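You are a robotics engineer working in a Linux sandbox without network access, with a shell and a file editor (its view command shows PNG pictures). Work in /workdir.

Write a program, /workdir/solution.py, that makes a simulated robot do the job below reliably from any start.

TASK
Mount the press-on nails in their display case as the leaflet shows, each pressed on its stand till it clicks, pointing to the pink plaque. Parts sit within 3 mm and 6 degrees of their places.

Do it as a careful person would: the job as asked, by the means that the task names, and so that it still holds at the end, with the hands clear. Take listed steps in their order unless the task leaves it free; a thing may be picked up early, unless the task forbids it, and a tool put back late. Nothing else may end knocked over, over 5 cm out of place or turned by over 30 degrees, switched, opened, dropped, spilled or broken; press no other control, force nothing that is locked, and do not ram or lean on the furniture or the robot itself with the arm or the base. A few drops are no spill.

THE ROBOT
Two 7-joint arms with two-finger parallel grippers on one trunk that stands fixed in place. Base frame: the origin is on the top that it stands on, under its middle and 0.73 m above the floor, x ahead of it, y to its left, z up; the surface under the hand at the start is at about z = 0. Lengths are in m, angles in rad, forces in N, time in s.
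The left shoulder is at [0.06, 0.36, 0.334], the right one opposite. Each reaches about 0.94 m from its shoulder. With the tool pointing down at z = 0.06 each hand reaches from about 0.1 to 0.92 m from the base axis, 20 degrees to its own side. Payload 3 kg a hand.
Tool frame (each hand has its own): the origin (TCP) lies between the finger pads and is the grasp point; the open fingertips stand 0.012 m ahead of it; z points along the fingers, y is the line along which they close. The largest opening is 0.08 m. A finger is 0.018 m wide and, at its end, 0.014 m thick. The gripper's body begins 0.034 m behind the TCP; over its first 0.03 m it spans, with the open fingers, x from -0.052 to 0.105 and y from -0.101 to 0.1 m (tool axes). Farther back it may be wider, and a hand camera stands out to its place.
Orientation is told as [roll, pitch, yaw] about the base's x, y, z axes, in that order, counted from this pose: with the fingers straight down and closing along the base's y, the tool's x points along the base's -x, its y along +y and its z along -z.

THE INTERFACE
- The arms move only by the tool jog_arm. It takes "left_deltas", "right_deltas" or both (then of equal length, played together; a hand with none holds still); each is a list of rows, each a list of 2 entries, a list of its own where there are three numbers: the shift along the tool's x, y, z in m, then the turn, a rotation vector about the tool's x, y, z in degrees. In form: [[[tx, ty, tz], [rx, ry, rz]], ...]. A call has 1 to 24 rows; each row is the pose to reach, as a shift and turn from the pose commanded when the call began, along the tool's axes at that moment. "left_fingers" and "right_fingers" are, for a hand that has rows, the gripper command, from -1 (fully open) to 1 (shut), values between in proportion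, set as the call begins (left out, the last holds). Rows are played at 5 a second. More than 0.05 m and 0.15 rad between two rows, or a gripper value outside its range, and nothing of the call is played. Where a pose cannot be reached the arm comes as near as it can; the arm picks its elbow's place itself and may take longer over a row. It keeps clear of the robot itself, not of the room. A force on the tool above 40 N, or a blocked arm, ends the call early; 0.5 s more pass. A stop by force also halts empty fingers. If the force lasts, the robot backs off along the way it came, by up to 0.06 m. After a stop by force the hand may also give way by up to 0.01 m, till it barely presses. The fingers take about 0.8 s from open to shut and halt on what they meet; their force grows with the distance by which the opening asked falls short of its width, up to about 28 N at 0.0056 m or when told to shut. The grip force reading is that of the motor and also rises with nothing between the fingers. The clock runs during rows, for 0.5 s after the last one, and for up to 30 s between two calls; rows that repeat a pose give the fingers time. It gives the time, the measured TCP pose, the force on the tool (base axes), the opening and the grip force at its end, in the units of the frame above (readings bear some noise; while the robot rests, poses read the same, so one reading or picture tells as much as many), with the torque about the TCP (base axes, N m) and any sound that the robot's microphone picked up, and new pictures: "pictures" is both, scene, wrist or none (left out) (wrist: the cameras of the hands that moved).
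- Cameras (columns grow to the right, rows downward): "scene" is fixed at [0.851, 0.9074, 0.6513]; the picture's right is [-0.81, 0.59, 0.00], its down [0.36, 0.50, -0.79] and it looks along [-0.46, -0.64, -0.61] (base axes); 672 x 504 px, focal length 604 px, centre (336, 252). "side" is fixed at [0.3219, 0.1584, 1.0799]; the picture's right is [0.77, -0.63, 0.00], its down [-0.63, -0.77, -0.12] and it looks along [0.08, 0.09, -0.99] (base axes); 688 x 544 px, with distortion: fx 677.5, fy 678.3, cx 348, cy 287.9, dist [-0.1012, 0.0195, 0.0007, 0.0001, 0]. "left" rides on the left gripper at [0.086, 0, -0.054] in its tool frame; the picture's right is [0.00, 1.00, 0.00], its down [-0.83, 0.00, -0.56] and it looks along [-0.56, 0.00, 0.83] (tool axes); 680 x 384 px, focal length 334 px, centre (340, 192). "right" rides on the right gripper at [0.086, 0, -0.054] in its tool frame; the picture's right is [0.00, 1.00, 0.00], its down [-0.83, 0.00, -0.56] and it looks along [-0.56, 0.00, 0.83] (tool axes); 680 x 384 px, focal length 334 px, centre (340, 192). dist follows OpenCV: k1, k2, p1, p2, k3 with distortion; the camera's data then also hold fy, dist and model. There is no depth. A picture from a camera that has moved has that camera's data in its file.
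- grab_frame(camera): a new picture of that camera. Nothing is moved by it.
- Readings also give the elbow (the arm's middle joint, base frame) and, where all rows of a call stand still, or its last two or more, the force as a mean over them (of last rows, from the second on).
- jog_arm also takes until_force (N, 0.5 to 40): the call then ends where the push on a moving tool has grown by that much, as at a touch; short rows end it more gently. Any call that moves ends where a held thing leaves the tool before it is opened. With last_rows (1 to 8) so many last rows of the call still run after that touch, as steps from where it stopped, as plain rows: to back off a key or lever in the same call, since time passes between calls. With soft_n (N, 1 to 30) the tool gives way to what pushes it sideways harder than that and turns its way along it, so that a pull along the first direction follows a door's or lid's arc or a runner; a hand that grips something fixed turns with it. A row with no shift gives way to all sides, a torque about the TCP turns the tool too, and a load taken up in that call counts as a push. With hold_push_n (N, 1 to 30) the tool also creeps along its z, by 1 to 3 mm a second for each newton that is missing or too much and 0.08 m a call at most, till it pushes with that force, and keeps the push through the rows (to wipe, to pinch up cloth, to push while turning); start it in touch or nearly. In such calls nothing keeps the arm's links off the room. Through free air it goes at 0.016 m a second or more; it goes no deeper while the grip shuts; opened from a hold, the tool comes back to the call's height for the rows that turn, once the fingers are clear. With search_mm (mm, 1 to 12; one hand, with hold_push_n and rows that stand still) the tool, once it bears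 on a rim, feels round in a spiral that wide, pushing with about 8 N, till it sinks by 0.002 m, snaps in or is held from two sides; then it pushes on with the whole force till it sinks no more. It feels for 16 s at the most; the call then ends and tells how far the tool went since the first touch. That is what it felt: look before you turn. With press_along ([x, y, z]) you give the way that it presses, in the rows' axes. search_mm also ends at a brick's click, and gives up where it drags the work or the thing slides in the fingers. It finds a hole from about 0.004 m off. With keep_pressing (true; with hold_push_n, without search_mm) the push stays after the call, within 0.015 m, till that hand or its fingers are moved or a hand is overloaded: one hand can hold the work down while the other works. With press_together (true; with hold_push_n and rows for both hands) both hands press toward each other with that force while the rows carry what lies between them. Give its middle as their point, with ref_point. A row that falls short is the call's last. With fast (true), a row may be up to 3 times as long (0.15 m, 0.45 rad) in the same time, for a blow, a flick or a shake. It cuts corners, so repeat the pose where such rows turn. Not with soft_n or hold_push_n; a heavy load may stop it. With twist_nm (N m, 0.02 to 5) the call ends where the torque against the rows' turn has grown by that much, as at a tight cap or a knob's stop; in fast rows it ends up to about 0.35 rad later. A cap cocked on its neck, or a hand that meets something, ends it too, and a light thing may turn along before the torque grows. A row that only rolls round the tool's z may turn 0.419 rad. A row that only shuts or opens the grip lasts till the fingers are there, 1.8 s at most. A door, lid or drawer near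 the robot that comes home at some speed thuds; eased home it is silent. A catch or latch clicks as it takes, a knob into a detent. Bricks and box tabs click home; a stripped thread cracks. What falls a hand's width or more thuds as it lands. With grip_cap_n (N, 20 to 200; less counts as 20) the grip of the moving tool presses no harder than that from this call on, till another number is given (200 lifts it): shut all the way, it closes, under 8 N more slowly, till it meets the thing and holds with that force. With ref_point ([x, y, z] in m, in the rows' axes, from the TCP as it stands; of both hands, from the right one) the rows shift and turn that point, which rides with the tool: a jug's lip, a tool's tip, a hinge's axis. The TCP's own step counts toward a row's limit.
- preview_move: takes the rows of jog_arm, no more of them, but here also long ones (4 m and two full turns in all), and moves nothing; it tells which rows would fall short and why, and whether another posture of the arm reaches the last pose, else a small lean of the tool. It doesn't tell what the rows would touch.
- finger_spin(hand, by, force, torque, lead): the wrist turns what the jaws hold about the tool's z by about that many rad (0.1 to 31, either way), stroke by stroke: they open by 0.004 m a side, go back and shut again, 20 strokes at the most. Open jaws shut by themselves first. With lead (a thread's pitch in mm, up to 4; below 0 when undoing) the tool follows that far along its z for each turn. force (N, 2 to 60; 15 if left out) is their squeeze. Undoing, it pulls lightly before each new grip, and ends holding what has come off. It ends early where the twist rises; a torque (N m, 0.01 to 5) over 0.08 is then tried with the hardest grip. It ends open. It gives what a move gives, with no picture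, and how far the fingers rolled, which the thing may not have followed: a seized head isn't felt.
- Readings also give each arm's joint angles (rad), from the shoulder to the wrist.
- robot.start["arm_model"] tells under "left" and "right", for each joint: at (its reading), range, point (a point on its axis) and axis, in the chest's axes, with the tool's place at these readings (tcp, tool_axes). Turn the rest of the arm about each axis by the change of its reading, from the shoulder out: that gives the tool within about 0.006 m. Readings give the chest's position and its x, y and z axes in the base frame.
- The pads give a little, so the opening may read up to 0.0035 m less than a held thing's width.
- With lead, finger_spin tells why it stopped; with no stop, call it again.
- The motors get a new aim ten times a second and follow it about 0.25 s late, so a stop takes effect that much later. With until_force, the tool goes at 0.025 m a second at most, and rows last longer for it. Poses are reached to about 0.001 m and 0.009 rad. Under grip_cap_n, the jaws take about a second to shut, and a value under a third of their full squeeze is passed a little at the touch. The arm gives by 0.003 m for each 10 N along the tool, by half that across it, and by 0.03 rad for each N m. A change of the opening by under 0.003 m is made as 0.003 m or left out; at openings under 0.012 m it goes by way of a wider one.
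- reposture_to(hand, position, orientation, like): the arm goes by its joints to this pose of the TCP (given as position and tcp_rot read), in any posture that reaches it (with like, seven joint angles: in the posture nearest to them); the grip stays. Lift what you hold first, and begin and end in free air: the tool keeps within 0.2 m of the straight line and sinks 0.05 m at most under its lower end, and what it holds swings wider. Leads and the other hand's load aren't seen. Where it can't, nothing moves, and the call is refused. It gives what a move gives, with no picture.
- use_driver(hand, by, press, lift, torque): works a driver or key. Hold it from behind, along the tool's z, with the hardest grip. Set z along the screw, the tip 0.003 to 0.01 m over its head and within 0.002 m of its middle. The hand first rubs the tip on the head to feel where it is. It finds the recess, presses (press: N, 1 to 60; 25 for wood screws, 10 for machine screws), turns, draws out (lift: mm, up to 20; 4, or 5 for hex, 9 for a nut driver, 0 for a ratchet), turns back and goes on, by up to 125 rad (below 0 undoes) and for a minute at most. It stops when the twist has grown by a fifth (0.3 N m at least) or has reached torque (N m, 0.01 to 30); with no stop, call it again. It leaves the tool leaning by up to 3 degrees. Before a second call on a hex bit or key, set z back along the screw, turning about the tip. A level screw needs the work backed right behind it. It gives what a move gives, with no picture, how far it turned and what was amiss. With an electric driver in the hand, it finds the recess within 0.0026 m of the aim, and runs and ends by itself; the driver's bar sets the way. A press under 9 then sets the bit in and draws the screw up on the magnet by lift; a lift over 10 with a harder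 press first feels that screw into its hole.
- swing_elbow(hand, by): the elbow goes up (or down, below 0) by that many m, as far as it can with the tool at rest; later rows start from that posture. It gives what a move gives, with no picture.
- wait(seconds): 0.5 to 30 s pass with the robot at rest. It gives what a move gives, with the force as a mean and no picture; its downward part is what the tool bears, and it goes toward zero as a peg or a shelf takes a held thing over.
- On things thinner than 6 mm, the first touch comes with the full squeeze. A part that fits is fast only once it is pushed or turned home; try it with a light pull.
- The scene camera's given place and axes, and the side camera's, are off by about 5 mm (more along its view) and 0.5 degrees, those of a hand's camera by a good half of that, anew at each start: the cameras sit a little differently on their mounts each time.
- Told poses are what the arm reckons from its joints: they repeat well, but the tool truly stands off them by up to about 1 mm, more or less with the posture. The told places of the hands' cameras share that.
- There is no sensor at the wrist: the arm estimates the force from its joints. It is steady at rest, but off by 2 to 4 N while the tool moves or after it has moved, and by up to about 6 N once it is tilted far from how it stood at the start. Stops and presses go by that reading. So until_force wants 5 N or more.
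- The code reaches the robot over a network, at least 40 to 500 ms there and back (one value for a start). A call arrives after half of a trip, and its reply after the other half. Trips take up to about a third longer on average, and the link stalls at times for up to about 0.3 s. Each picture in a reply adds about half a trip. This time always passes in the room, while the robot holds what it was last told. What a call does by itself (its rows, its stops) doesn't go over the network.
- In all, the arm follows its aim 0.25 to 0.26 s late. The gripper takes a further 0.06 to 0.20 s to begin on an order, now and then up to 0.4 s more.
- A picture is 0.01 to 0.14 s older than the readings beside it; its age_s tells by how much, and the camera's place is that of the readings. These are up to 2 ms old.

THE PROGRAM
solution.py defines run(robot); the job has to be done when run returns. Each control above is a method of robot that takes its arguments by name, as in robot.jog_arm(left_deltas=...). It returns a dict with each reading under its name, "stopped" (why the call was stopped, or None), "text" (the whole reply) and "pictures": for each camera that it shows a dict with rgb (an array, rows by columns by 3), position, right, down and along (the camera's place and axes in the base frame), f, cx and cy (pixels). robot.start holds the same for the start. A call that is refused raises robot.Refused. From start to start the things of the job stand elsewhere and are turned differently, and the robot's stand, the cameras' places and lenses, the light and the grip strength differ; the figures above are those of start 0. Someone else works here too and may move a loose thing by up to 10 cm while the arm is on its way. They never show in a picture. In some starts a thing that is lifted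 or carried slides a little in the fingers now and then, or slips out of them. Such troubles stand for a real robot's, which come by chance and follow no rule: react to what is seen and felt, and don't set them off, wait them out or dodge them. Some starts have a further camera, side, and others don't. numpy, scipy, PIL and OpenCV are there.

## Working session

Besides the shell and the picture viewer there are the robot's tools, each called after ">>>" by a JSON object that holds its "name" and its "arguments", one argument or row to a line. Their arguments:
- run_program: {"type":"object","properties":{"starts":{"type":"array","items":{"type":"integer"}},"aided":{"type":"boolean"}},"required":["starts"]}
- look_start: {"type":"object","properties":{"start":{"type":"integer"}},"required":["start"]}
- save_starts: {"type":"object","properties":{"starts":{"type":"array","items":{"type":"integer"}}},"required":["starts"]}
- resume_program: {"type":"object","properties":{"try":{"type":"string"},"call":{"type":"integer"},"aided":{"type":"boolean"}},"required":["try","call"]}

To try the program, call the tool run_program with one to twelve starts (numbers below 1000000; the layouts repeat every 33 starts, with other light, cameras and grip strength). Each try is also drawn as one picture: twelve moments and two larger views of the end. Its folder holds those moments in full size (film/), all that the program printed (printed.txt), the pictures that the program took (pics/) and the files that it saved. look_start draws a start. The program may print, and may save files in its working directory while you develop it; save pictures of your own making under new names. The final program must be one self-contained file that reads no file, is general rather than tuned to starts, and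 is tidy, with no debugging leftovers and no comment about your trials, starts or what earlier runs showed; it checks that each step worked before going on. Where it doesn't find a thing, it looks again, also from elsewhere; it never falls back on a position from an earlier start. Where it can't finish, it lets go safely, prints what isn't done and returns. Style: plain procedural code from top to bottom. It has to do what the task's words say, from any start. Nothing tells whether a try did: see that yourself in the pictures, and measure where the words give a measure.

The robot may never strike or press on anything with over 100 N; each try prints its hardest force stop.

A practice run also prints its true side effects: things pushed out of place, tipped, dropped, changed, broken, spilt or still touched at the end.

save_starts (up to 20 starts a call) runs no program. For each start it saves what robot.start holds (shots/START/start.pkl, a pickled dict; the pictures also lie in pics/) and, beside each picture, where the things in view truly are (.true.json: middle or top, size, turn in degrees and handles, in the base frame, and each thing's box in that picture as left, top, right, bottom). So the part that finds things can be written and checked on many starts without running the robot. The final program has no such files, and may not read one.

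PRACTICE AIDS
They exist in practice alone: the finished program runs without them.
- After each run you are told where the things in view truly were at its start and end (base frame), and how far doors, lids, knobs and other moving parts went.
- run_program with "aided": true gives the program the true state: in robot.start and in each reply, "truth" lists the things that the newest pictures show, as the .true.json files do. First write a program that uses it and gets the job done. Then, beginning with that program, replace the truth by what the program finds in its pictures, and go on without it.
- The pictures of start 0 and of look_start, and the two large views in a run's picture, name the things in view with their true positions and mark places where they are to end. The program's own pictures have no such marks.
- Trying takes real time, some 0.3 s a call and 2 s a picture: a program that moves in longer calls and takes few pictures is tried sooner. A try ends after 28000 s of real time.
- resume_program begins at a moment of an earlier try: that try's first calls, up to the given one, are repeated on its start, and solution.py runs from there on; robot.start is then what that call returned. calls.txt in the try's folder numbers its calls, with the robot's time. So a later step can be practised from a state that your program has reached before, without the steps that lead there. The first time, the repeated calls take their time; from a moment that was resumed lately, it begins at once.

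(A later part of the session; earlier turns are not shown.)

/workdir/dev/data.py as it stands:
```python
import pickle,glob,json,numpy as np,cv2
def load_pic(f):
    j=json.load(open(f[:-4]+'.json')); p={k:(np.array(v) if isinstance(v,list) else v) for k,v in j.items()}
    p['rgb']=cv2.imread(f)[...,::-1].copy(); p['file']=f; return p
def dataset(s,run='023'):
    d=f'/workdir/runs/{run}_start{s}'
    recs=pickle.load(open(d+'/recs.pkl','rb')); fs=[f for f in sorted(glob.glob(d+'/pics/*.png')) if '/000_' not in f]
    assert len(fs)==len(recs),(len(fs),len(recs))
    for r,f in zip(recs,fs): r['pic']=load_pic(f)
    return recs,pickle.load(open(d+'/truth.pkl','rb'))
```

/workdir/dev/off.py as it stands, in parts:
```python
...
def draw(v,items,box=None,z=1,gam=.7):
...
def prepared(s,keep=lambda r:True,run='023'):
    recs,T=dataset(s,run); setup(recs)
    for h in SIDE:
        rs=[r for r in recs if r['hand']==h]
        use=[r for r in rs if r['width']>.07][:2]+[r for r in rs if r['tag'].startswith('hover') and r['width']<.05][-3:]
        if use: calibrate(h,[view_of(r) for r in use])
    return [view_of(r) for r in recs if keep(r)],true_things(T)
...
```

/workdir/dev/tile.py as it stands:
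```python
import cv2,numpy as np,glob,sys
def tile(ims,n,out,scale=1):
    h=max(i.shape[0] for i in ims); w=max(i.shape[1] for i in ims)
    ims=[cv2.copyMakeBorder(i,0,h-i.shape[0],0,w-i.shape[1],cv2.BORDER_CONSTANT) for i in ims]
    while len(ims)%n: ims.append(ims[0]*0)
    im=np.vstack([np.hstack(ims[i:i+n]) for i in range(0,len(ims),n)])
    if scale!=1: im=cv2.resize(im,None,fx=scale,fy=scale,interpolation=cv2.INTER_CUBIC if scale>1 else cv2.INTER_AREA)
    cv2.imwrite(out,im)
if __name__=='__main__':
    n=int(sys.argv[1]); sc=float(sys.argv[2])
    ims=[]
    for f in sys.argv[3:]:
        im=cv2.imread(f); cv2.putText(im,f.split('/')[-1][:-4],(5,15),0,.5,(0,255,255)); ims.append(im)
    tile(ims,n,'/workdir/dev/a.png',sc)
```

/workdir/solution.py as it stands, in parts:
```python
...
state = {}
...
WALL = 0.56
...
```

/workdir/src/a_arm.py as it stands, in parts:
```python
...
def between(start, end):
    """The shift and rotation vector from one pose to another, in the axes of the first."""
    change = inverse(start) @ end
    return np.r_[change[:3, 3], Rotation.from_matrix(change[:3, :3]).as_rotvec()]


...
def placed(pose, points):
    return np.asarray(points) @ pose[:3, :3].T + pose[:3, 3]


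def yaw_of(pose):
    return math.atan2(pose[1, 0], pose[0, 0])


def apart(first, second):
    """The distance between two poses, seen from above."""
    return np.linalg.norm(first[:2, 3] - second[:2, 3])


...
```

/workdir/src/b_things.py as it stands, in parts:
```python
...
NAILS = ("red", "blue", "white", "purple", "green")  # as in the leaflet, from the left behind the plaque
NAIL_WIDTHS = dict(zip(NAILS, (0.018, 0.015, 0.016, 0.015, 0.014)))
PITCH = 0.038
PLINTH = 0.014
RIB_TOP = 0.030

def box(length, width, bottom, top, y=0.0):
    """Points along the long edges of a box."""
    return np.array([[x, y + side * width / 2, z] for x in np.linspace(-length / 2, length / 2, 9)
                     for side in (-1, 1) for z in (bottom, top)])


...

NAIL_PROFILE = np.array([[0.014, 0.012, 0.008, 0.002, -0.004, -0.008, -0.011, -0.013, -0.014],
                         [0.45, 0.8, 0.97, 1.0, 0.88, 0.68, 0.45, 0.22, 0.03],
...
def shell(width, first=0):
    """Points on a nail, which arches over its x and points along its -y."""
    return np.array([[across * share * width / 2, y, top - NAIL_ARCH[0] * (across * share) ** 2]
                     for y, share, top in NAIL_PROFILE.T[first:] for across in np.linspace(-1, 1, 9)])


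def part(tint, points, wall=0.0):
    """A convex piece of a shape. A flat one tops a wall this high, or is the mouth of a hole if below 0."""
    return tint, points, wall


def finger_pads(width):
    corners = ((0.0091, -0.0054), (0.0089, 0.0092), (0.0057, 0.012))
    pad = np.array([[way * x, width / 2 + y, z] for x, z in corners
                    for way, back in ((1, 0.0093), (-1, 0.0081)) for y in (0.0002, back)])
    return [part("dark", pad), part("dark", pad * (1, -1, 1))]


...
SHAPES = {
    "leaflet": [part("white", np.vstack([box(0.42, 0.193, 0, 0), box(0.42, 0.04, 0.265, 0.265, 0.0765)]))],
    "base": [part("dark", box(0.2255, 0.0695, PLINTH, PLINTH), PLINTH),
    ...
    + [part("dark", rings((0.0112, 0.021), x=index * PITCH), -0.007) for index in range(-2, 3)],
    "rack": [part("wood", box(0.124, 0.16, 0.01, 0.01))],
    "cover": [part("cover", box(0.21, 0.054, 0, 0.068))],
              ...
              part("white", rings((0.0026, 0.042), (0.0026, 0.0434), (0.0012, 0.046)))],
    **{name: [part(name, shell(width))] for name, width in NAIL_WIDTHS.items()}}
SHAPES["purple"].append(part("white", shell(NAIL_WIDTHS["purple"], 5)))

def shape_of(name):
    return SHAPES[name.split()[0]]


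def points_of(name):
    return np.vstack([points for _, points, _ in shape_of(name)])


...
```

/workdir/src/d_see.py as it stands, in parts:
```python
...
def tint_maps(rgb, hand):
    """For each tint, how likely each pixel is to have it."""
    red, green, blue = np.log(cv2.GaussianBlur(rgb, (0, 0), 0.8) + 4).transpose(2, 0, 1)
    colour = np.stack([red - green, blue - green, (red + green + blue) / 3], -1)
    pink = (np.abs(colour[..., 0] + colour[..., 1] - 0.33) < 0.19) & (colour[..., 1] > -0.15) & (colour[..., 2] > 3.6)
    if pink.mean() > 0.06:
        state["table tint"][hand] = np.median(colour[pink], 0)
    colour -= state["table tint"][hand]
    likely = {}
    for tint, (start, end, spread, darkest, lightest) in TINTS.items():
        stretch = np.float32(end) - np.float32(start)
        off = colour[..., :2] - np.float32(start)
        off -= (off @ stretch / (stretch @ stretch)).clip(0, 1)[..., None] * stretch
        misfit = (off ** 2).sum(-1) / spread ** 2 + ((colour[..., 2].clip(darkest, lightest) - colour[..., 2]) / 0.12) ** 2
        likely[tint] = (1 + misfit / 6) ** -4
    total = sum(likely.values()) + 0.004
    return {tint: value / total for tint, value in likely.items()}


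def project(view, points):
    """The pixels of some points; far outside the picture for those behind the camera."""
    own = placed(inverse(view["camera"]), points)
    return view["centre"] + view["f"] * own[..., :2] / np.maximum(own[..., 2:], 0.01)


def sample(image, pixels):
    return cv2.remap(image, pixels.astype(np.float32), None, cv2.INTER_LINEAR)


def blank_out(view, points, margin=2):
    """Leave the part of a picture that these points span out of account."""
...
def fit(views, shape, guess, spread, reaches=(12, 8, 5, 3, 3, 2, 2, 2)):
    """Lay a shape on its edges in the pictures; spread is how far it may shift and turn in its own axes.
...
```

View /workdir/dev/a.png

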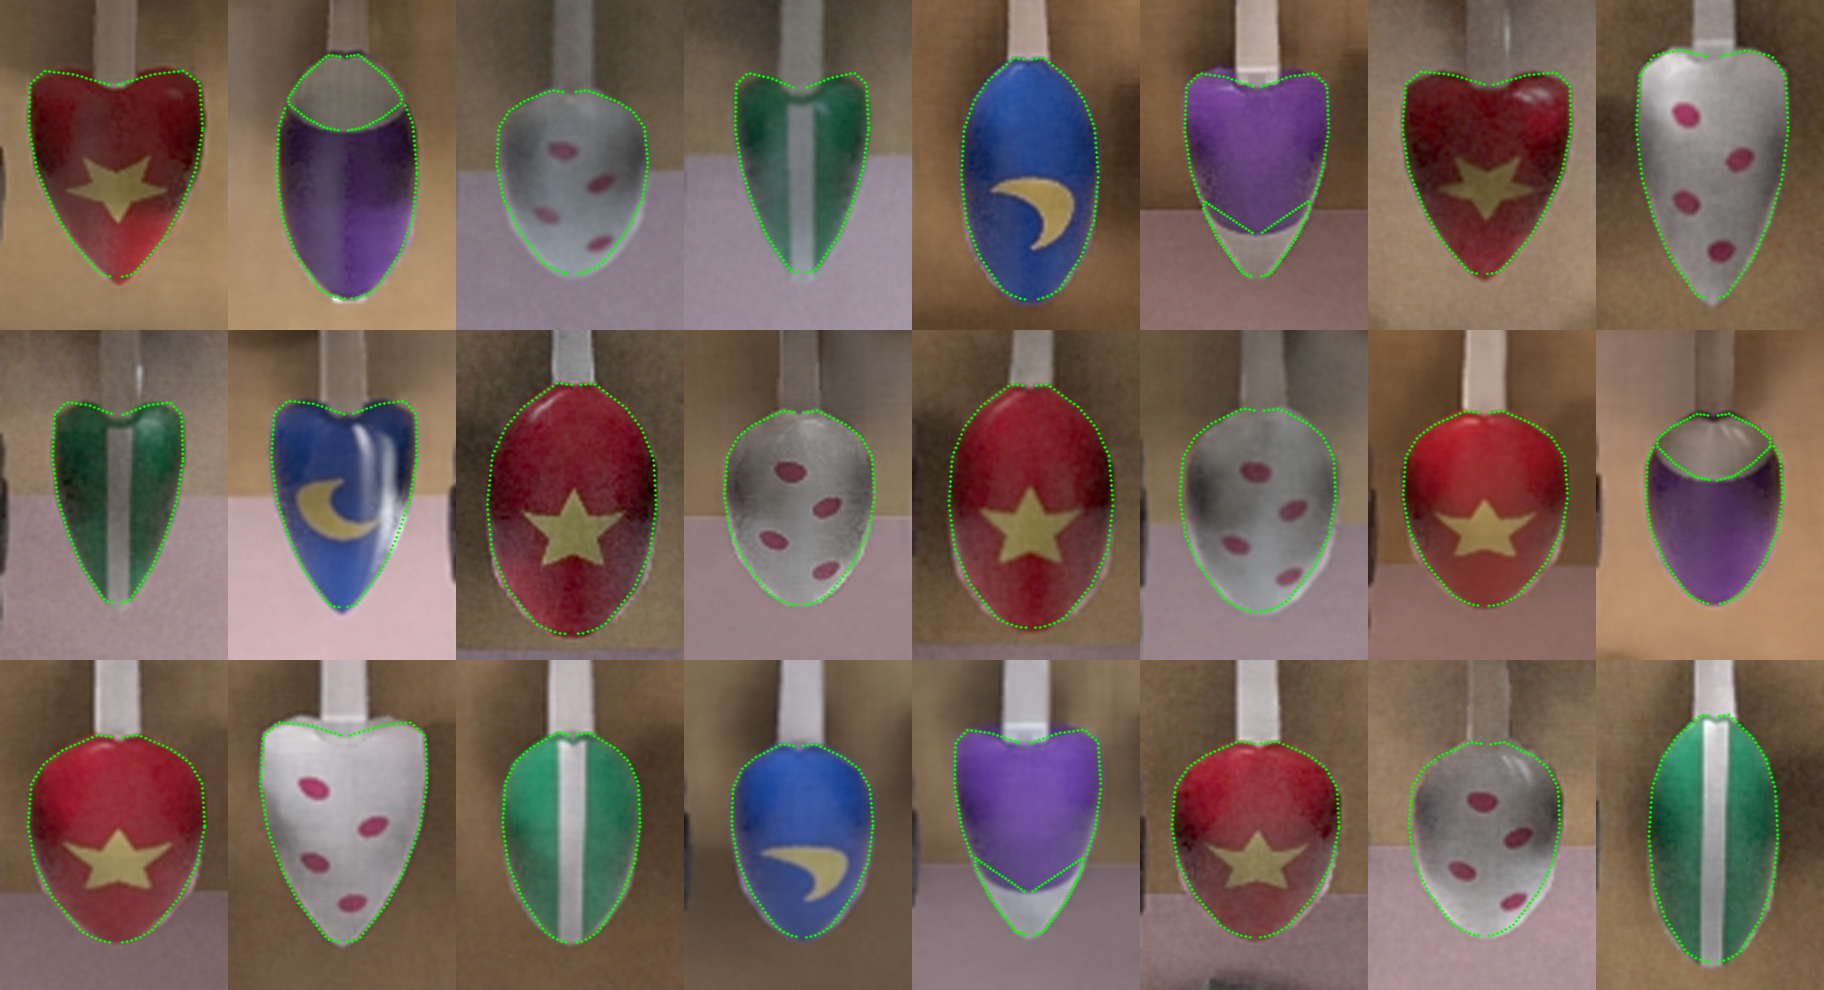

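```bash
cd /workdir; python3 - <<'E'
s=open('src/b_things.py').read()
a=s.index('NAIL_PROFILE ='); b=s.index('def part(')
s=s[:a]+s[b:]
s=s.replace('(0.018, 0.015, 0.016, 0.015, 0.014)','(0.0177, 0.0149, 0.0161, 0.0149, 0.0137)')
s=s.replace('''def finger_pads''','''def shell(tint, width, stations=slice(None)):
    """The two halves of a nail, which arches over its x and points along its -y."""
    outline = ((0.0148, 0.42), (0.0125, 0.75), (0.009, 0.95), (0.003, 1), (-0.003, 0.94), (-0.0075, 0.77),
               (-0.011, 0.56), (-0.015, 0.17))
    half = np.array([[out * width / 2, y, top - 0.0064 * out ** 1.6 - 4.8 * y ** 2]
                     for y, share in outline[stations] for out in np.linspace(0, share, 4) for top in (0.003, 0.0039)])
    return [part(tint, half), part(tint, half * (-1, 1, 1))]


def finger_pads''')
a=s.index('    **{name: [part(name'); b=s.index('def shape_of')
s=s[:a]+'''    "red": shell("red", 0.0177),
    "blue": shell("blue", 0.0149),
    "white": shell("pale", 0.0161),
    "purple": shell("purple", 0.0149, slice(6)) + shell("pale", 0.0149, slice(5, None)),
    "green": shell("green", 0.0137)}


'''+s[b:]
s=s.replace('NAIL_WIDTHS = dict(zip(NAILS, (0.0177, 0.0149, 0.0161, 0.0149, 0.0137)))\n','').replace('RIB_TOP = 0.030','ON_RIB = 0.0302')
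s=s.replace('box(0.124, 0.16, 0.01, 0.01))]','box(0.124, 0.16, 0.01, 0.01), 0.003)]')
open('src/b_things.py','w').write(s)
s=open('src/d_see.py').read()
s=s.replace('''    total = sum(likely.values()) + 0.004
''','''    total = sum(likely.values()) + 0.004
    likely["pale"] = likely["white"] + likely["dark"] * (colour[..., 2] + 1.6).clip(0, 0.5) * 2
''')
s+='''

def hiding(views, *names):
    """Copies of the views in which these things are left out of account."""
    copies = [dict(view, open=view["open"].copy()) for view in views]
    for view in copies:
        for name in set(names) & set(state["things"]):
            points = placed(state["things"][name], points_of(name))
            blank_out(view, np.vstack([points, points * (1, 1, 0)]), 4)
    return copies


def stencils(shape, pose, cell):
    """For each tint of a shape: its height, and weights that answer to it in a picture from above."""
    parts = [(tint, placed(pose, points)) for tint, points, _ in shape]
    extent = max(np.linalg.norm(points[:, :2], axis=1).max() for _, points in parts)
    rim = int((0.005 + 0.08 * extent) / cell)
    middle = int(extent / cell) + rim + 1
    labels = np.full((2 * middle + 1,) * 2, -1, np.int32)
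    tints = list(dict.fromkeys(tint for tint, _ in parts))
    for tint, points in parts:
        hull = cv2.convexHull(((points[:, :2] / cell + middle) * 16).round().astype(np.int32))
        cv2.fillConvexPoly(labels, hull, tints.index(tint), shift=4)
    found = {}
    for index, tint in enumerate(tints):
        inside = labels == index
        around = cv2.dilate(inside.astype(np.uint8), cv2.getStructuringElement(cv2.MORPH_ELLIPSE, (2 * rim + 1,) * 2)) > inside
        height = next(np.median(points[:, 2]) for own, points in parts if own == tint)
        found[tint] = height, (inside / inside.sum() - around / around.sum()) * math.sqrt(inside.sum())
    total = sum(weights.clip(0).sum() for _, weights in found.values())
    return {tint: (height, np.float32(weights / total)) for tint, (height, weights) in found.items()}


def search(views, name, posture, middle, radius, count=1):
    """The likeliest poses of a thing near a point, best first, with their scores; posture is how it rests."""
    shape, cell = shape_of(name), 0.005 if name == "leaflet" else 0.002
    extent = np.linalg.norm(points_of(name)[:, :2], axis=1).max()
    marks = np.arange(-radius - extent, radius + extent, cell)
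    grid = np.stack(np.meshgrid(middle[0] + marks, middle[1] + marks), -1)
    from_above = {}
    for tint, (height, _) in stencils(shape, posture, cell).items():
        pixels = [project(view, np.insert(grid, 2, height, -1)) for view in views]
        seen = [sample(view["open"], place) for view, place in zip(views, pixels)]
        from_above[tint] = sum(sample(view["tints"][tint], place) * weight
                               for view, place, weight in zip(views, pixels, seen)) / (sum(seen) + 0.05)
    round_about = name.startswith("stand") and posture[2, 2] > 0.9
    yaws = np.linspace(0, 2 * math.pi, 1 if round_about else 72 if extent > 0.05 else 24, endpoint=False)
    best, best_yaw = np.full(grid.shape[:2], -1.0), np.zeros(grid.shape[:2])
    for yaw in yaws:
        score = sum(cv2.filter2D(from_above[tint], -1, weights, borderType=cv2.BORDER_CONSTANT)
                    for tint, (_, weights) in stencils(shape, at(yaw=yaw) @ posture, cell).items())
        best_yaw[score > best] = yaw
        best = np.maximum(best, score)
    inward = grid @ state["inward"][:2]
    best[(np.linalg.norm(grid - middle[:2], axis=-1) > radius) | (inward < TABLE_EDGE) | (inward > WALL)] = -1
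    found = []
    for _ in range(count):
        peak = np.unravel_index(best.argmax(), best.shape)
        found.append((at(*grid[peak], yaw=best_yaw[peak]) @ posture, best[peak]))
        best[np.linalg.norm(grid - grid[peak], axis=-1) < max(0.02, extent / 3)] = -1
    return found
'''
open('src/d_see.py','w').write(s)
E
sed -i 's/^PITCH = 0.038/TABLE_EDGE, WALL = -0.29, 0.56\nPITCH = 0.038/' src/b_things.py
cd dev; cat > t6.py <<'E'
from off import *
def err(p,t,sym=2*math.pi): return '%4.1f/%4.1f'%(1000*apart(p,t),math.degrees(((yaw_of(p)-yaw_of(t))+sym/2)%sym-sym/2))
for s in range(33,45):
    vs,th=prepared(s,lambda r:r['tag'] in('survey','leaflet')); T=state['things']; out=[]; t0=time.time()
    mid=.42*state['along']+.08*state['inward']
    for n,hide,m,R in (('leaflet',(),.45*state['along']+.45*state['inward'],.25),('base',('leaflet',),mid,.52),('rack',('leaflet',),mid,.52),('cover',('leaflet','base'),mid,.52)):
        hv=hiding(vs,*hide); c=search(hv,n,at(),m,R,2); p,ag=fit(hv,shape_of(n),c[0][0],[.01,.01,0,0,0,.05],(8,5,3,3)); T[n]=p
        if n in th: out.append('%s %.2f/%.2f %s>%s %.2f'%(n[:2],c[0][1],c[1][1],err(c[0][0],th[n],math.pi if n!='base' else 2*math.pi),err(p,th[n],math.pi if n!='base' else 2*math.pi),ag))
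    print(s,' | '.join(out)); out=[]
    hv=hiding(vs,'leaflet','rack'); c=search(hv,'stand',at(),mid,.52,7)
    out.append('st '+' '.join('%.2f:%.0f'%(sc,1000*min(apart(p,th[k]) for k in th if 'stand' in k)) for p,sc in c))
    for n in NAILS:
        c=search(hiding(vs,'leaflet'),n,at(z=ON_RIB),T['rack'][:3,3],.09,2); out.append('%s %.2f/%.2f %s'%(n[:2],c[0][1],c[1][1],err(c[0][0],th[n])))
    print('  ',' | '.join(out),'%.1fs'%(time.time()-t0))
E
python3 t6.py
```

```text
33 le 0.43/0.27 39.3/ 1.0>41.6/-0.0 0.08 | ba 0.60/0.40  1.5/-1.0> 3.5/-0.3 0.46 | ra 0.72/0.52  1.3/ 2.0> 1.8/ 0.3 0.63 | co 0.54/0.50 21.8/-2.0>14.5/ 0.2 0.32
   st 0.40:4 0.40:4 0.40:4 0.38:2 0.31:1 0.10:392 0.10:296 | re 0.55/0.14  2.1/ 2.0 | bl 0.69/0.13  0.7/ 2.0 | wh 0.59/0.19  1.6/ 2.0 | pu 0.64/0.16  0.7/ 2.0 | gr 0.72/0.12  2.5/ 2.0 9.6s
34 le 0.35/0.29 51.6/ 1.0>52.9/-0.9 0.01 | ba 0.68/0.48  1.5/-0.0> 0.6/-0.2 0.69 | ra 0.72/0.49  0.9/-1.0> 0.4/-0.0 0.77 | co 0.44/0.37  9.9/ 0.0>12.7/-0.0 0.24
   st 0.46:1 0.42:2 0.42:1 0.40:2 0.39:2 0.11:186 0.11:278 | re 0.67/0.14  0.7/ 4.0 | bl 0.65/0.14  0.9/ 4.0 | wh 0.48/0.21  0.7/ 4.0 | pu 0.68/0.16  1.5/ 4.0 | gr 0.73/0.12  0.5/ 4.0 9.6s
35 le 0.39/0.27 62.8/ 5.0>65.2/ 4.0 0.05 | ba 0.66/0.43  0.7/-1.0> 0.1/ 0.3 0.76 | ra 0.76/0.53  1.9/ 0.0> 1.8/ 0.3 0.83 | co 0.50/0.41  8.2/-1.0> 7.6/-1.9 0.22
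   st 0.48:1 0.47:1 0.46:1 0.45:1 0.41:1 0.11:429 0.10:411 | re 0.63/0.13  1.3/ 0.0 | bl 0.65/0.15  1.4/ 0.0 | wh 0.51/0.15  0.4/ 0.0 | pu 0.68/0.16  0.9/ 0.0 | gr 0.72/0.09  1.4/ 0.0 9.5s
36 le 0.37/0.32 54.9/ 1.0>56.2/-0.2 0.05 | ba 0.58/0.40  2.0/-3.0> 2.5/-0.3 0.56 | ra 0.70/0.47  1.4/ 1.0> 0.5/ 0.8 0.64 | co 0.35/0.28  9.2/-1.0>11.5/-0.5 0.14
   st 0.42:2 0.41:1 0.39:2 0.22:8 0.10:449 0.09:213 0.09:232 | re 0.67/0.16  1.2/-179.0 | bl 0.67/0.14  1.0/ 1.0 | wh 0.55/0.23  1.0/ 1.0 | pu 0.64/0.16  0.5/ 1.0 | gr 0.76/0.14  2.4/-179.0 9.4s
37 le 0.43/0.26 36.5/-1.0>42.8/-0.7 0.07 | ba 0.62/0.43  1.5/-1.0> 2.7/-0.1 0.60 | ra 0.72/0.49  1.8/-2.0> 1.0/-0.1 0.73 | co 0.50/0.46 20.4/ 0.0>10.3/-0.6 0.29
   st 0.41:2 0.38:4 0.38:2 0.38:2 0.37:1 0.11:398 0.10:376 | re 0.65/0.14  1.2/-2.0 | bl 0.64/0.13  0.9/-2.0 | wh 0.56/0.17  1.0/13.0 | pu 0.67/0.16  1.4/-2.0 | gr 0.77/0.13  0.9/-2.0 9.6s
38 le 0.38/0.34 78.2/-10.0>78.5/-10.5 0.01 | ba 0.65/0.42  0.7/ 1.0> 1.0/-0.1 0.70 | ra 0.76/0.53  1.0/ 0.0> 0.8/ 0.3 0.81 | co 0.41/0.38  4.9/ 1.0> 0.9/-1.0 0.33
   st 0.46:3 0.44:1 0.43:3 0.42:3 0.41:3 0.10:393 0.09:414 | re 0.69/0.15  0.9/ 5.0 | bl 0.70/0.09  1.8/ 5.0 | wh 0.55/0.13  1.9/-10.0 | pu 0.64/0.16  0.8/ 5.0 | gr 0.77/0.14  2.7/-175.0 9.6s
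39 le 0.40/0.33 62.1/ 0.0>53.3/ 0.1 0.03 | ba 0.68/0.44  0.7/ 1.0> 0.5/ 0.3 0.72 | ra 0.72/0.53  1.3/-3.0> 0.4/-0.6 0.82 | co 0.54/0.47  5.5/-2.0> 5.8/-0.5 0.34
   st 0.41:1 0.38:3 0.38:1 0.37:1 0.35:1 0.10:420 0.09:395 | re 0.69/0.17  0.2/ 2.0 | bl 0.66/0.12  1.0/ 2.0 | wh 0.51/0.14  1.1/ 2.0 | pu 0.67/0.16  1.3/ 2.0 | gr 0.74/0.13  3.2/-178.0 9.8s
40 le 0.36/0.31 66.1/ 4.0>65.6/ 3.4 0.02 | ba 0.69/0.45  0.8/-0.0> 2.1/-0.1 0.61 | ra 0.73/0.51  2.6/-1.0> 1.3/-0.0 0.78 | co 0.59/0.56 20.5/ 2.0>18.3/ 0.8 0.24
   st 0.48:2 0.47:1 0.44:2 0.41:1 0.41:1 0.11:413 0.11:206 | re 0.73/0.15  1.0/ 4.0 | bl 0.72/0.12  2.1/ 4.0 | wh 0.56/0.16  2.4/ 4.0 | pu 0.69/0.16  2.6/-11.0 | gr 0.79/0.08  1.2/ 4.0 9.8s
41 le 0.39/0.28 67.5/ 2.0>68.7/-0.0 0.05 | ba 0.68/0.45  1.5/ 1.0> 2.2/-0.2 0.68 | ra 0.76/0.53  3.7/ 1.0> 1.8/ 0.4 0.79 | co 0.58/0.52 12.2/-1.0> 3.7/-0.9 0.34
   st 0.48:2 0.47:2 0.47:2 0.44:2 0.41:2 0.11:199 0.10:189 | re 0.67/0.16  3.6/ 6.0 | bl 0.65/0.14  2.1/ 6.0 | wh 0.57/0.16  3.0/ 6.0 | pu 0.68/0.17  2.6/-9.0 | gr 0.79/0.13  3.3/ 6.0 10.2s
42 le 0.38/0.33 38.9/-1.0>42.6/ 0.1 0.03 | ba 0.68/0.47  1.5/-1.0> 0.8/-0.5 0.70 | ra 0.72/0.51  0.7/-2.0> 1.0/-0.3 0.68 | co 0.37/0.35 15.0/-4.0>12.5/-0.4 0.16
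   st 0.44:1 0.43:1 0.42:2 0.41:2 0.38:1 0.13:243 0.10:441 | re 0.64/0.14  1.0/13.0 | bl 0.66/0.16  1.0/-2.0 | wh 0.50/0.14  2.2/-2.0 | pu 0.68/0.15  1.8/-2.0 | gr 0.77/0.12  2.4/-2.0 10.4s
43 le 0.35/0.29 56.5/ 4.0>60.9/ 3.4 0.02 | ba 0.64/0.45  1.5/-3.0> 1.5/-0.7 0.71 | ra 0.70/0.45  3.5/ 0.0> 1.5/-0.1 0.82 | co 0.57/0.54 24.8/ 2.0>19.3/ 1.0 0.23
   st 0.43:2 0.40:3 0.40:1 0.39:2 0.21:3 0.11:186 0.11:247 | re 0.74/0.15  0.0/-0.0 | bl 0.71/0.12  0.9/-0.0 | wh 0.52/0.16  1.4/ 0.0 | pu 0.68/0.15  0.9/ 0.0 | gr 0.80/0.13  0.9/-0.0 10.5s
44 le 0.36/0.32 41.7/-0.0>40.0/ 0.2 0.08 | ba 0.67/0.46  0.6/ 2.0> 0.6/ 0.0 0.80 | ra 0.74/0.52  2.4/ 1.0> 1.7/ 0.5 0.75 | co 0.56/0.50  5.1/-2.0> 5.6/ 0.1 0.36
   st 0.51:1 0.48:1 0.47:1 0.45:1 0.44:1 0.10:361 0.10:228 | re 0.74/0.14  1.0/ 1.0 | bl 0.68/0.16  1.1/ 1.0 | wh 0.50/0.10  1.2/-179.0 | pu 0.70/0.17  0.5/ 1.0 | gr 0.75/0.09  1.6/ 1.0 10.5s
```

```bash
cd /workdir/dev; cat > t7.py <<'E'
from off import *
ims=[]
for s,ks in ((36,(1,2,6)),(38,(2,3,6)),(43,(1,2,6))):
    vs,th=prepared(s,lambda r:r['tag'] in('survey','leaflet'))
    for k in ks:
        v=vs[k]; v['open'][:]=1
        ims.append(draw(v,[(shape_of(n),p) for n,p in th.items() if n in('leaflet','cover')]+[(shape_of(n),p,(0,0,255)) for n,p in th.items() if 'stand' in n]))
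tile(ims,3,'a.png',.9)
E
python3 t7.py
```

```text
(no output)
```

View /workdir/dev/a.png

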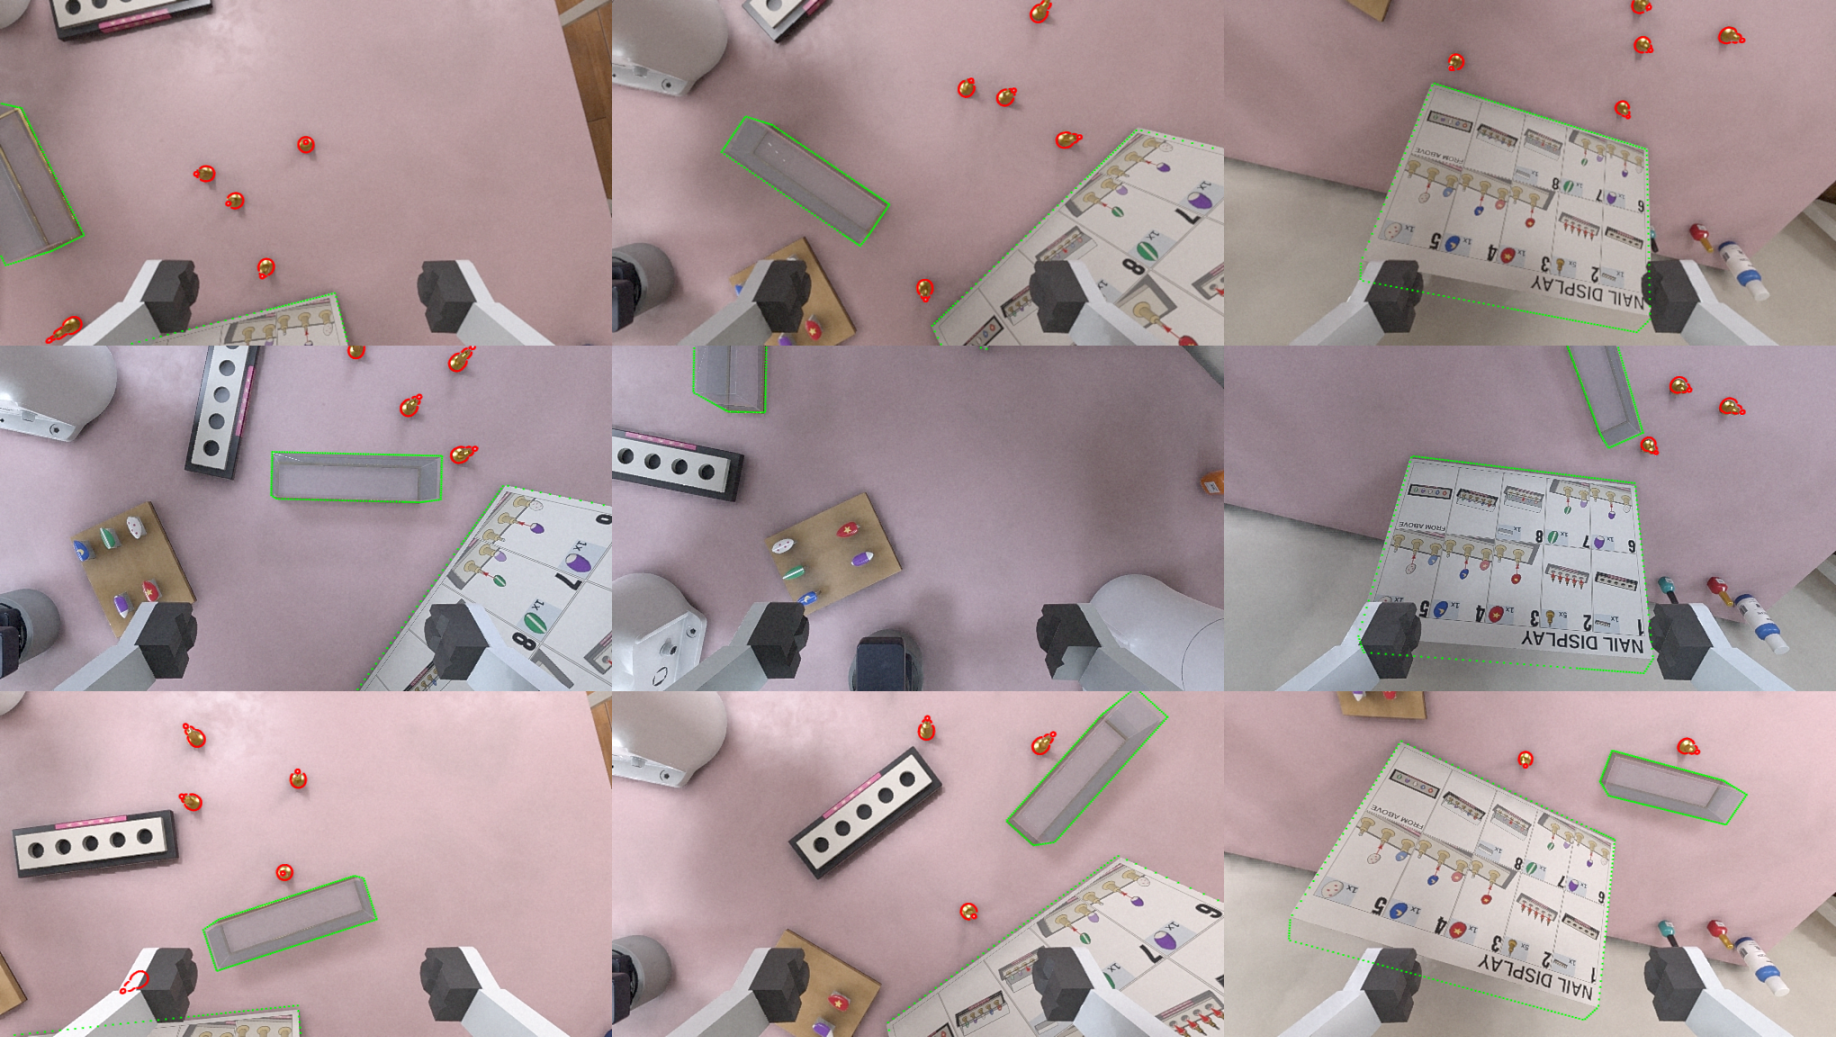

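```bash
cd /workdir; python3 - <<'E'
s=open('src/b_things.py').read()
s=s.replace('''"leaflet": [part("white", np.vstack([box(0.42, 0.193, 0, 0), box(0.42, 0.04, 0.265, 0.265, 0.0765)]))],''','''"leaflet": [part("pale", box(0.42, 0.193, 0, 0)),
                part("pale", np.vstack([box(0.42, 0.193, 0, 0), box(0.42, 0.04, 0.265, 0.265, 0.0765)]))],''')
open('src/b_things.py','w').write(s)
s=open('src/d_see.py').read()
s=s.replace('''        height = next(np.median(points[:, 2]) for own, points in parts if own == tint)
        found[tint] = height, (''','''        heights = next({points[:, 2].min(), points[:, 2].max()} for own, points in parts if own == tint)
        found[tint] = heights, (''').replace('''{tint: (height, np.float32(weights / total)) for tint, (height, weights) in''','''{tint: (heights, np.float32(weights / total)) for tint, (heights, weights) in''').replace('its height, and weights','its lowest and highest level, and weights')
a=s.index('    from_above = {}'); b=s.index('    round_about')
s=s[:a]+'''    tinted = {tint: np.min([from_above(views, tint, np.insert(grid, 2, height, -1)) for height in heights], 0)
              for tint, (heights, _) in stencils(shape, posture, cell).items()}
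'''+s[b:].replace('from_above[tint]','tinted[tint]')
s=s.replace('''def search(''','''def from_above(views, tint, grid):
    """How much of a tint the views show, on average, at each point of a level grid."""
    total, weight = 0, 0.05
    for view in views:
        pixels = project(view, grid)
        seen = sample(view["open"], pixels)
        total, weight = total + sample(view["tints"][tint], pixels) * seen, weight + seen
    return total / weight


def search(''')
open('src/d_see.py','w').write(s)
E
cd dev; sed -i 's/\[.01,.01,0,0,0,.05\],(8,5,3,3))/[.02,.02,0,0,0,.05],(16,12,8,5,3,3))/' t6.py; python3 t6.py | cut -c1-170
```

```text
33 le 0.42/0.33  4.0/ 1.0> 3.9/-0.8 0.04 | ba 0.60/0.40  1.5/-1.0> 3.5/-0.3 0.46 | ra 0.72/0.52  1.3/ 2.0> 1.8/ 0.3 0.63 | co 0.55/0.49  5.1/-2.0> 1.6/ 0.3 0.40
   st 0.36:4 0.34:4 0.34:4 0.31:4 0.27:1 0.11:286 0.10:296 | re 0.47/0.13  2.2/ 2.0 | bl 0.56/0.11  0.8/ 2.0 | wh 0.54/0.13  1.5/ 2.0 | pu 0.57/0.15  3.6/ 2.0 | gr 0.72/0
34 le 0.39/0.33 36.2/-4.0>47.6/-5.0 0.05 | ba 0.68/0.48  1.5/-0.0> 0.5/-0.3 0.68 | ra 0.72/0.49  0.9/-1.0> 0.3/-0.0 0.77 | co 0.44/0.37  5.0/ 0.0> 1.1/-1.5 0.26
   st 0.36:1 0.36:2 0.34:1 0.34:2 0.33:1 0.11:201 0.10:256 | re 0.59/0.15  0.7/ 4.0 | bl 0.55/0.14  0.9/ 4.0 | wh 0.42/0.15  0.8/ 4.0 | pu 0.66/0.15  1.5/ 4.0 | gr 0.72/0
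35 le 0.44/0.37 34.1/ 0.0>27.3/ 0.2 0.02 | ba 0.66/0.43  0.7/-1.0> 0.1/ 0.3 0.76 | ra 0.76/0.53  1.9/ 0.0> 1.8/ 0.3 0.83 | co 0.50/0.40  2.9/-1.0> 1.6/ 0.5 0.32
   st 0.42:1 0.41:2 0.40:1 0.39:1 0.35:3 0.12:326 0.10:214 | re 0.54/0.12  1.3/ 0.0 | bl 0.59/0.15  1.4/ 0.0 | wh 0.42/0.09  0.4/ 0.0 | pu 0.60/0.15  0.9/ 0.0 | gr 0.66/0
36 le 0.44/0.36 19.7/-4.0> 6.4/-0.7 0.32 | ba 0.58/0.40  2.0/-3.0> 2.5/-0.4 0.56 | ra 0.70/0.47  1.4/ 1.0> 0.5/ 0.8 0.64 | co 0.29/0.22  3.0/-1.0> 0.9/ 0.1 0.27
   st 0.40:1 0.36:2 0.35:3 0.35:1 0.32:2 0.10:447 0.08:426 | re 0.61/0.15  1.7/ 1.0 | bl 0.55/0.11  1.0/ 1.0 | wh 0.52/0.14  1.7/ 1.0 | pu 0.57/0.17  0.5/ 1.0 | gr 0.70/0
37 le 0.42/0.34  4.2/-1.0>12.5/-1.1 0.10 | ba 0.62/0.43  1.5/-1.0> 2.8/-0.1 0.60 | ra 0.72/0.49  1.8/-2.0> 1.0/-0.1 0.73 | co 0.54/0.40  3.1/ 0.0> 3.9/-0.8 0.31
   st 0.36:4 0.34:2 0.33:2 0.33:2 0.32:1 0.11:262 0.11:248 | re 0.56/0.12  1.2/-2.0 | bl 0.53/0.09  1.1/-2.0 | wh 0.49/0.12  1.0/13.0 | pu 0.62/0.15  1.4/-2.0 | gr 0.72/0
38 le 0.46/0.37 46.3/-0.0>53.0/ 0.5 0.06 | ba 0.65/0.42  0.7/ 1.0> 1.0/-0.1 0.70 | ra 0.76/0.53  1.0/ 0.0> 0.8/ 0.3 0.81 | co 0.45/0.36  3.1/ 1.0> 0.9/-1.0 0.33
   st 0.39:1 0.38:1 0.38:1 0.36:1 0.35:1 0.10:412 0.10:393 | re 0.60/0.11  0.9/ 5.0 | bl 0.55/0.12  2.4/ 5.0 | wh 0.48/0.11  1.9/-10.0 | pu 0.55/0.16  0.8/ 5.0 | gr 0.73/
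39 le 0.46/0.36 34.9/ 0.0>25.4/ 0.0 0.03 | ba 0.68/0.44  0.7/ 1.0> 0.5/ 0.3 0.73 | ra 0.72/0.53  1.3/-3.0> 0.4/-0.6 0.82 | co 0.51/0.40  0.9/-2.0> 5.5/-0.9 0.33
   st 0.35:1 0.34:1 0.32:3 0.31:2 0.30:2 0.12:418 0.11:145 | re 0.62/0.15  0.2/ 2.0 | bl 0.54/0.14  2.0/ 2.0 | wh 0.46/0.10  1.1/ 2.0 | pu 0.60/0.16  2.4/ 2.0 | gr 0.72/0
40 le 0.43/0.36 38.1/-1.0>76.8/-0.3 0.10 | ba 0.69/0.45  0.8/-0.0> 2.1/-0.1 0.61 | ra 0.73/0.51  2.6/-1.0> 1.3/-0.0 0.79 | co 0.54/0.47  3.7/ 2.0> 3.6/ 0.4 0.30
   st 0.41:2 0.39:1 0.37:1 0.35:1 0.34:1 0.12:143 0.10:213 | re 0.59/0.16  1.1/ 4.0 | bl 0.56/0.13  2.1/ 4.0 | wh 0.51/0.10  4.3/-11.0 | pu 0.52/0.17  1.5/ 4.0 | gr 0.73/
41 le 0.43/0.36 49.2/-3.0>30.3/-2.2 0.07 | ba 0.68/0.45  1.5/ 1.0> 2.1/-0.2 0.67 | ra 0.76/0.53  3.7/ 1.0> 1.8/ 0.4 0.79 | co 0.50/0.41  5.3/-1.0> 3.5/-0.8 0.36
   st 0.41:2 0.40:2 0.39:2 0.36:2 0.36:2 0.12:199 0.11:153 | re 0.62/0.14  2.9/ 6.0 | bl 0.59/0.14  3.4/ 6.0 | wh 0.51/0.11  3.0/ 6.0 | pu 0.61/0.17  2.6/-9.0 | gr 0.77/0
42 le 0.41/0.34 20.9/-1.0>17.1/ 2.3 0.06 | ba 0.68/0.47  1.5/-1.0> 0.8/-0.5 0.70 | ra 0.72/0.51  0.7/-2.0> 1.0/-0.3 0.68 | co 0.37/0.30  5.2/ 1.0> 0.2/ 0.4 0.24
   st 0.40:1 0.37:1 0.34:1 0.33:2 0.33:1 0.11:229 0.10:209 | re 0.60/0.14  1.0/-2.0 | bl 0.63/0.15  1.0/-2.0 | wh 0.47/0.10  2.3/-2.0 | pu 0.63/0.15  1.8/-2.0 | gr 0.75/0
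43 le 0.41/0.34 26.2/-6.0>30.3/-6.4 0.04 | ba 0.64/0.45  1.5/-3.0> 1.5/-0.7 0.71 | ra 0.73/0.48  0.7/ 0.0> 1.0/-0.4 0.80 | co 0.54/0.42  3.2/ 2.0> 2.7/ 0.5 0.39
   st 0.36:2 0.35:2 0.34:1 0.32:2 0.31:2 0.12:215 0.12:199 | re 0.63/0.16  0.4/-0.0 | bl 0.56/0.11  0.6/-0.0 | wh 0.47/0.15  1.0/ 0.0 | pu 0.61/0.16  0.6/ 0.0 | gr 0.72/0
44 le 0.42/0.36 17.4/-0.0> 3.7/ 0.4 0.39 | ba 0.67/0.46  0.6/ 2.0> 0.6/ 0.0 0.79 | ra 0.74/0.52  2.4/ 1.0> 1.7/ 0.5 0.75 | co 0.57/0.43  2.3/-2.0> 5.6/ 0.0 0.38
   st 0.45:1 0.41:1 0.39:1 0.38:1 0.35:1 0.10:228 0.09:230 | re 0.66/0.13  1.0/ 1.0 | bl 0.62/0.12  1.2/ 1.0 | wh 0.42/0.08  3.1/-179.0 | pu 0.65/0.15  0.5/ 1.0 | gr 0.72
```

```bash
cd /workdir/dev; cat > t6b.py <<'E'
from off import *
def err(p,t): d=between(t,p); return '%5.1f %5.1f %4.1f'%(d[0]*1000,d[1]*1000,math.degrees(d[5]))
for s in range(33,45):
    vs,th=prepared(s,lambda r:r['tag'] in('survey','leaflet')); n='leaflet'
    c=search(vs,n,at(),.45*state['along']+.45*state['inward'],.25,1); o=[err(c[0][0],th[n])]
    for R in ((40,30,20,12,8,5,3),(60,40,40,25,25,12,8,5,3)):
        p,ag=fit(vs,shape_of(n),c[0][0],[.05,.05,0,0,0,.1],R); o.append(err(p,th[n])+' %.2f'%ag)
    print(s,' | '.join(o))
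E
python3 t6b.py
```

```text
33   0.6  -3.9 -179.0 |  -3.3  -4.9 174.5 0.06 |  28.0  13.1 -179.7 0.05
34  33.4 -14.0 176.0 |  81.6 -45.2 174.2 0.13 |  82.2 -44.9 174.3 0.13
35  33.9  -3.3 -0.0 |  -0.3  -1.4  0.1 0.43 |  -0.3  -1.5  0.2 0.34
36  17.7  -8.6 -4.0 |   0.6  -5.3  0.2 0.42 |   0.4  -5.7  0.0 0.40
37   3.2   2.6 179.0 |  -1.4 -15.3 171.2 0.12 |  17.0 -29.0 167.5 0.08
38  46.2   2.2 -0.0 |  29.7  77.1  1.0 0.17 |   1.4  -2.8 -0.2 0.38
39  34.8   2.2 -0.0 |  -0.1  -3.0 -0.1 0.32 |  -0.0  -3.0 -0.0 0.33
40  37.2  -8.1 179.0 |  86.8 -56.0 173.8 0.13 |  59.9   3.5 -167.1 0.07
41  48.8  -6.0 177.0 |  26.5  44.1 -161.2 0.10 |  26.9  27.9 -156.8 0.13
42 -20.9   0.5 179.0 |   1.7  37.1 -179.6 0.14 |  -1.2  40.5 -177.5 0.13
43  23.8 -11.0 174.0 |  43.5 -34.8 169.2 0.10 | -19.0   4.0 161.5 0.11
44 -17.3   2.3 -0.0 |  -1.9  -3.1  0.4 0.43 |  -1.9  -3.2  0.4 0.38
```

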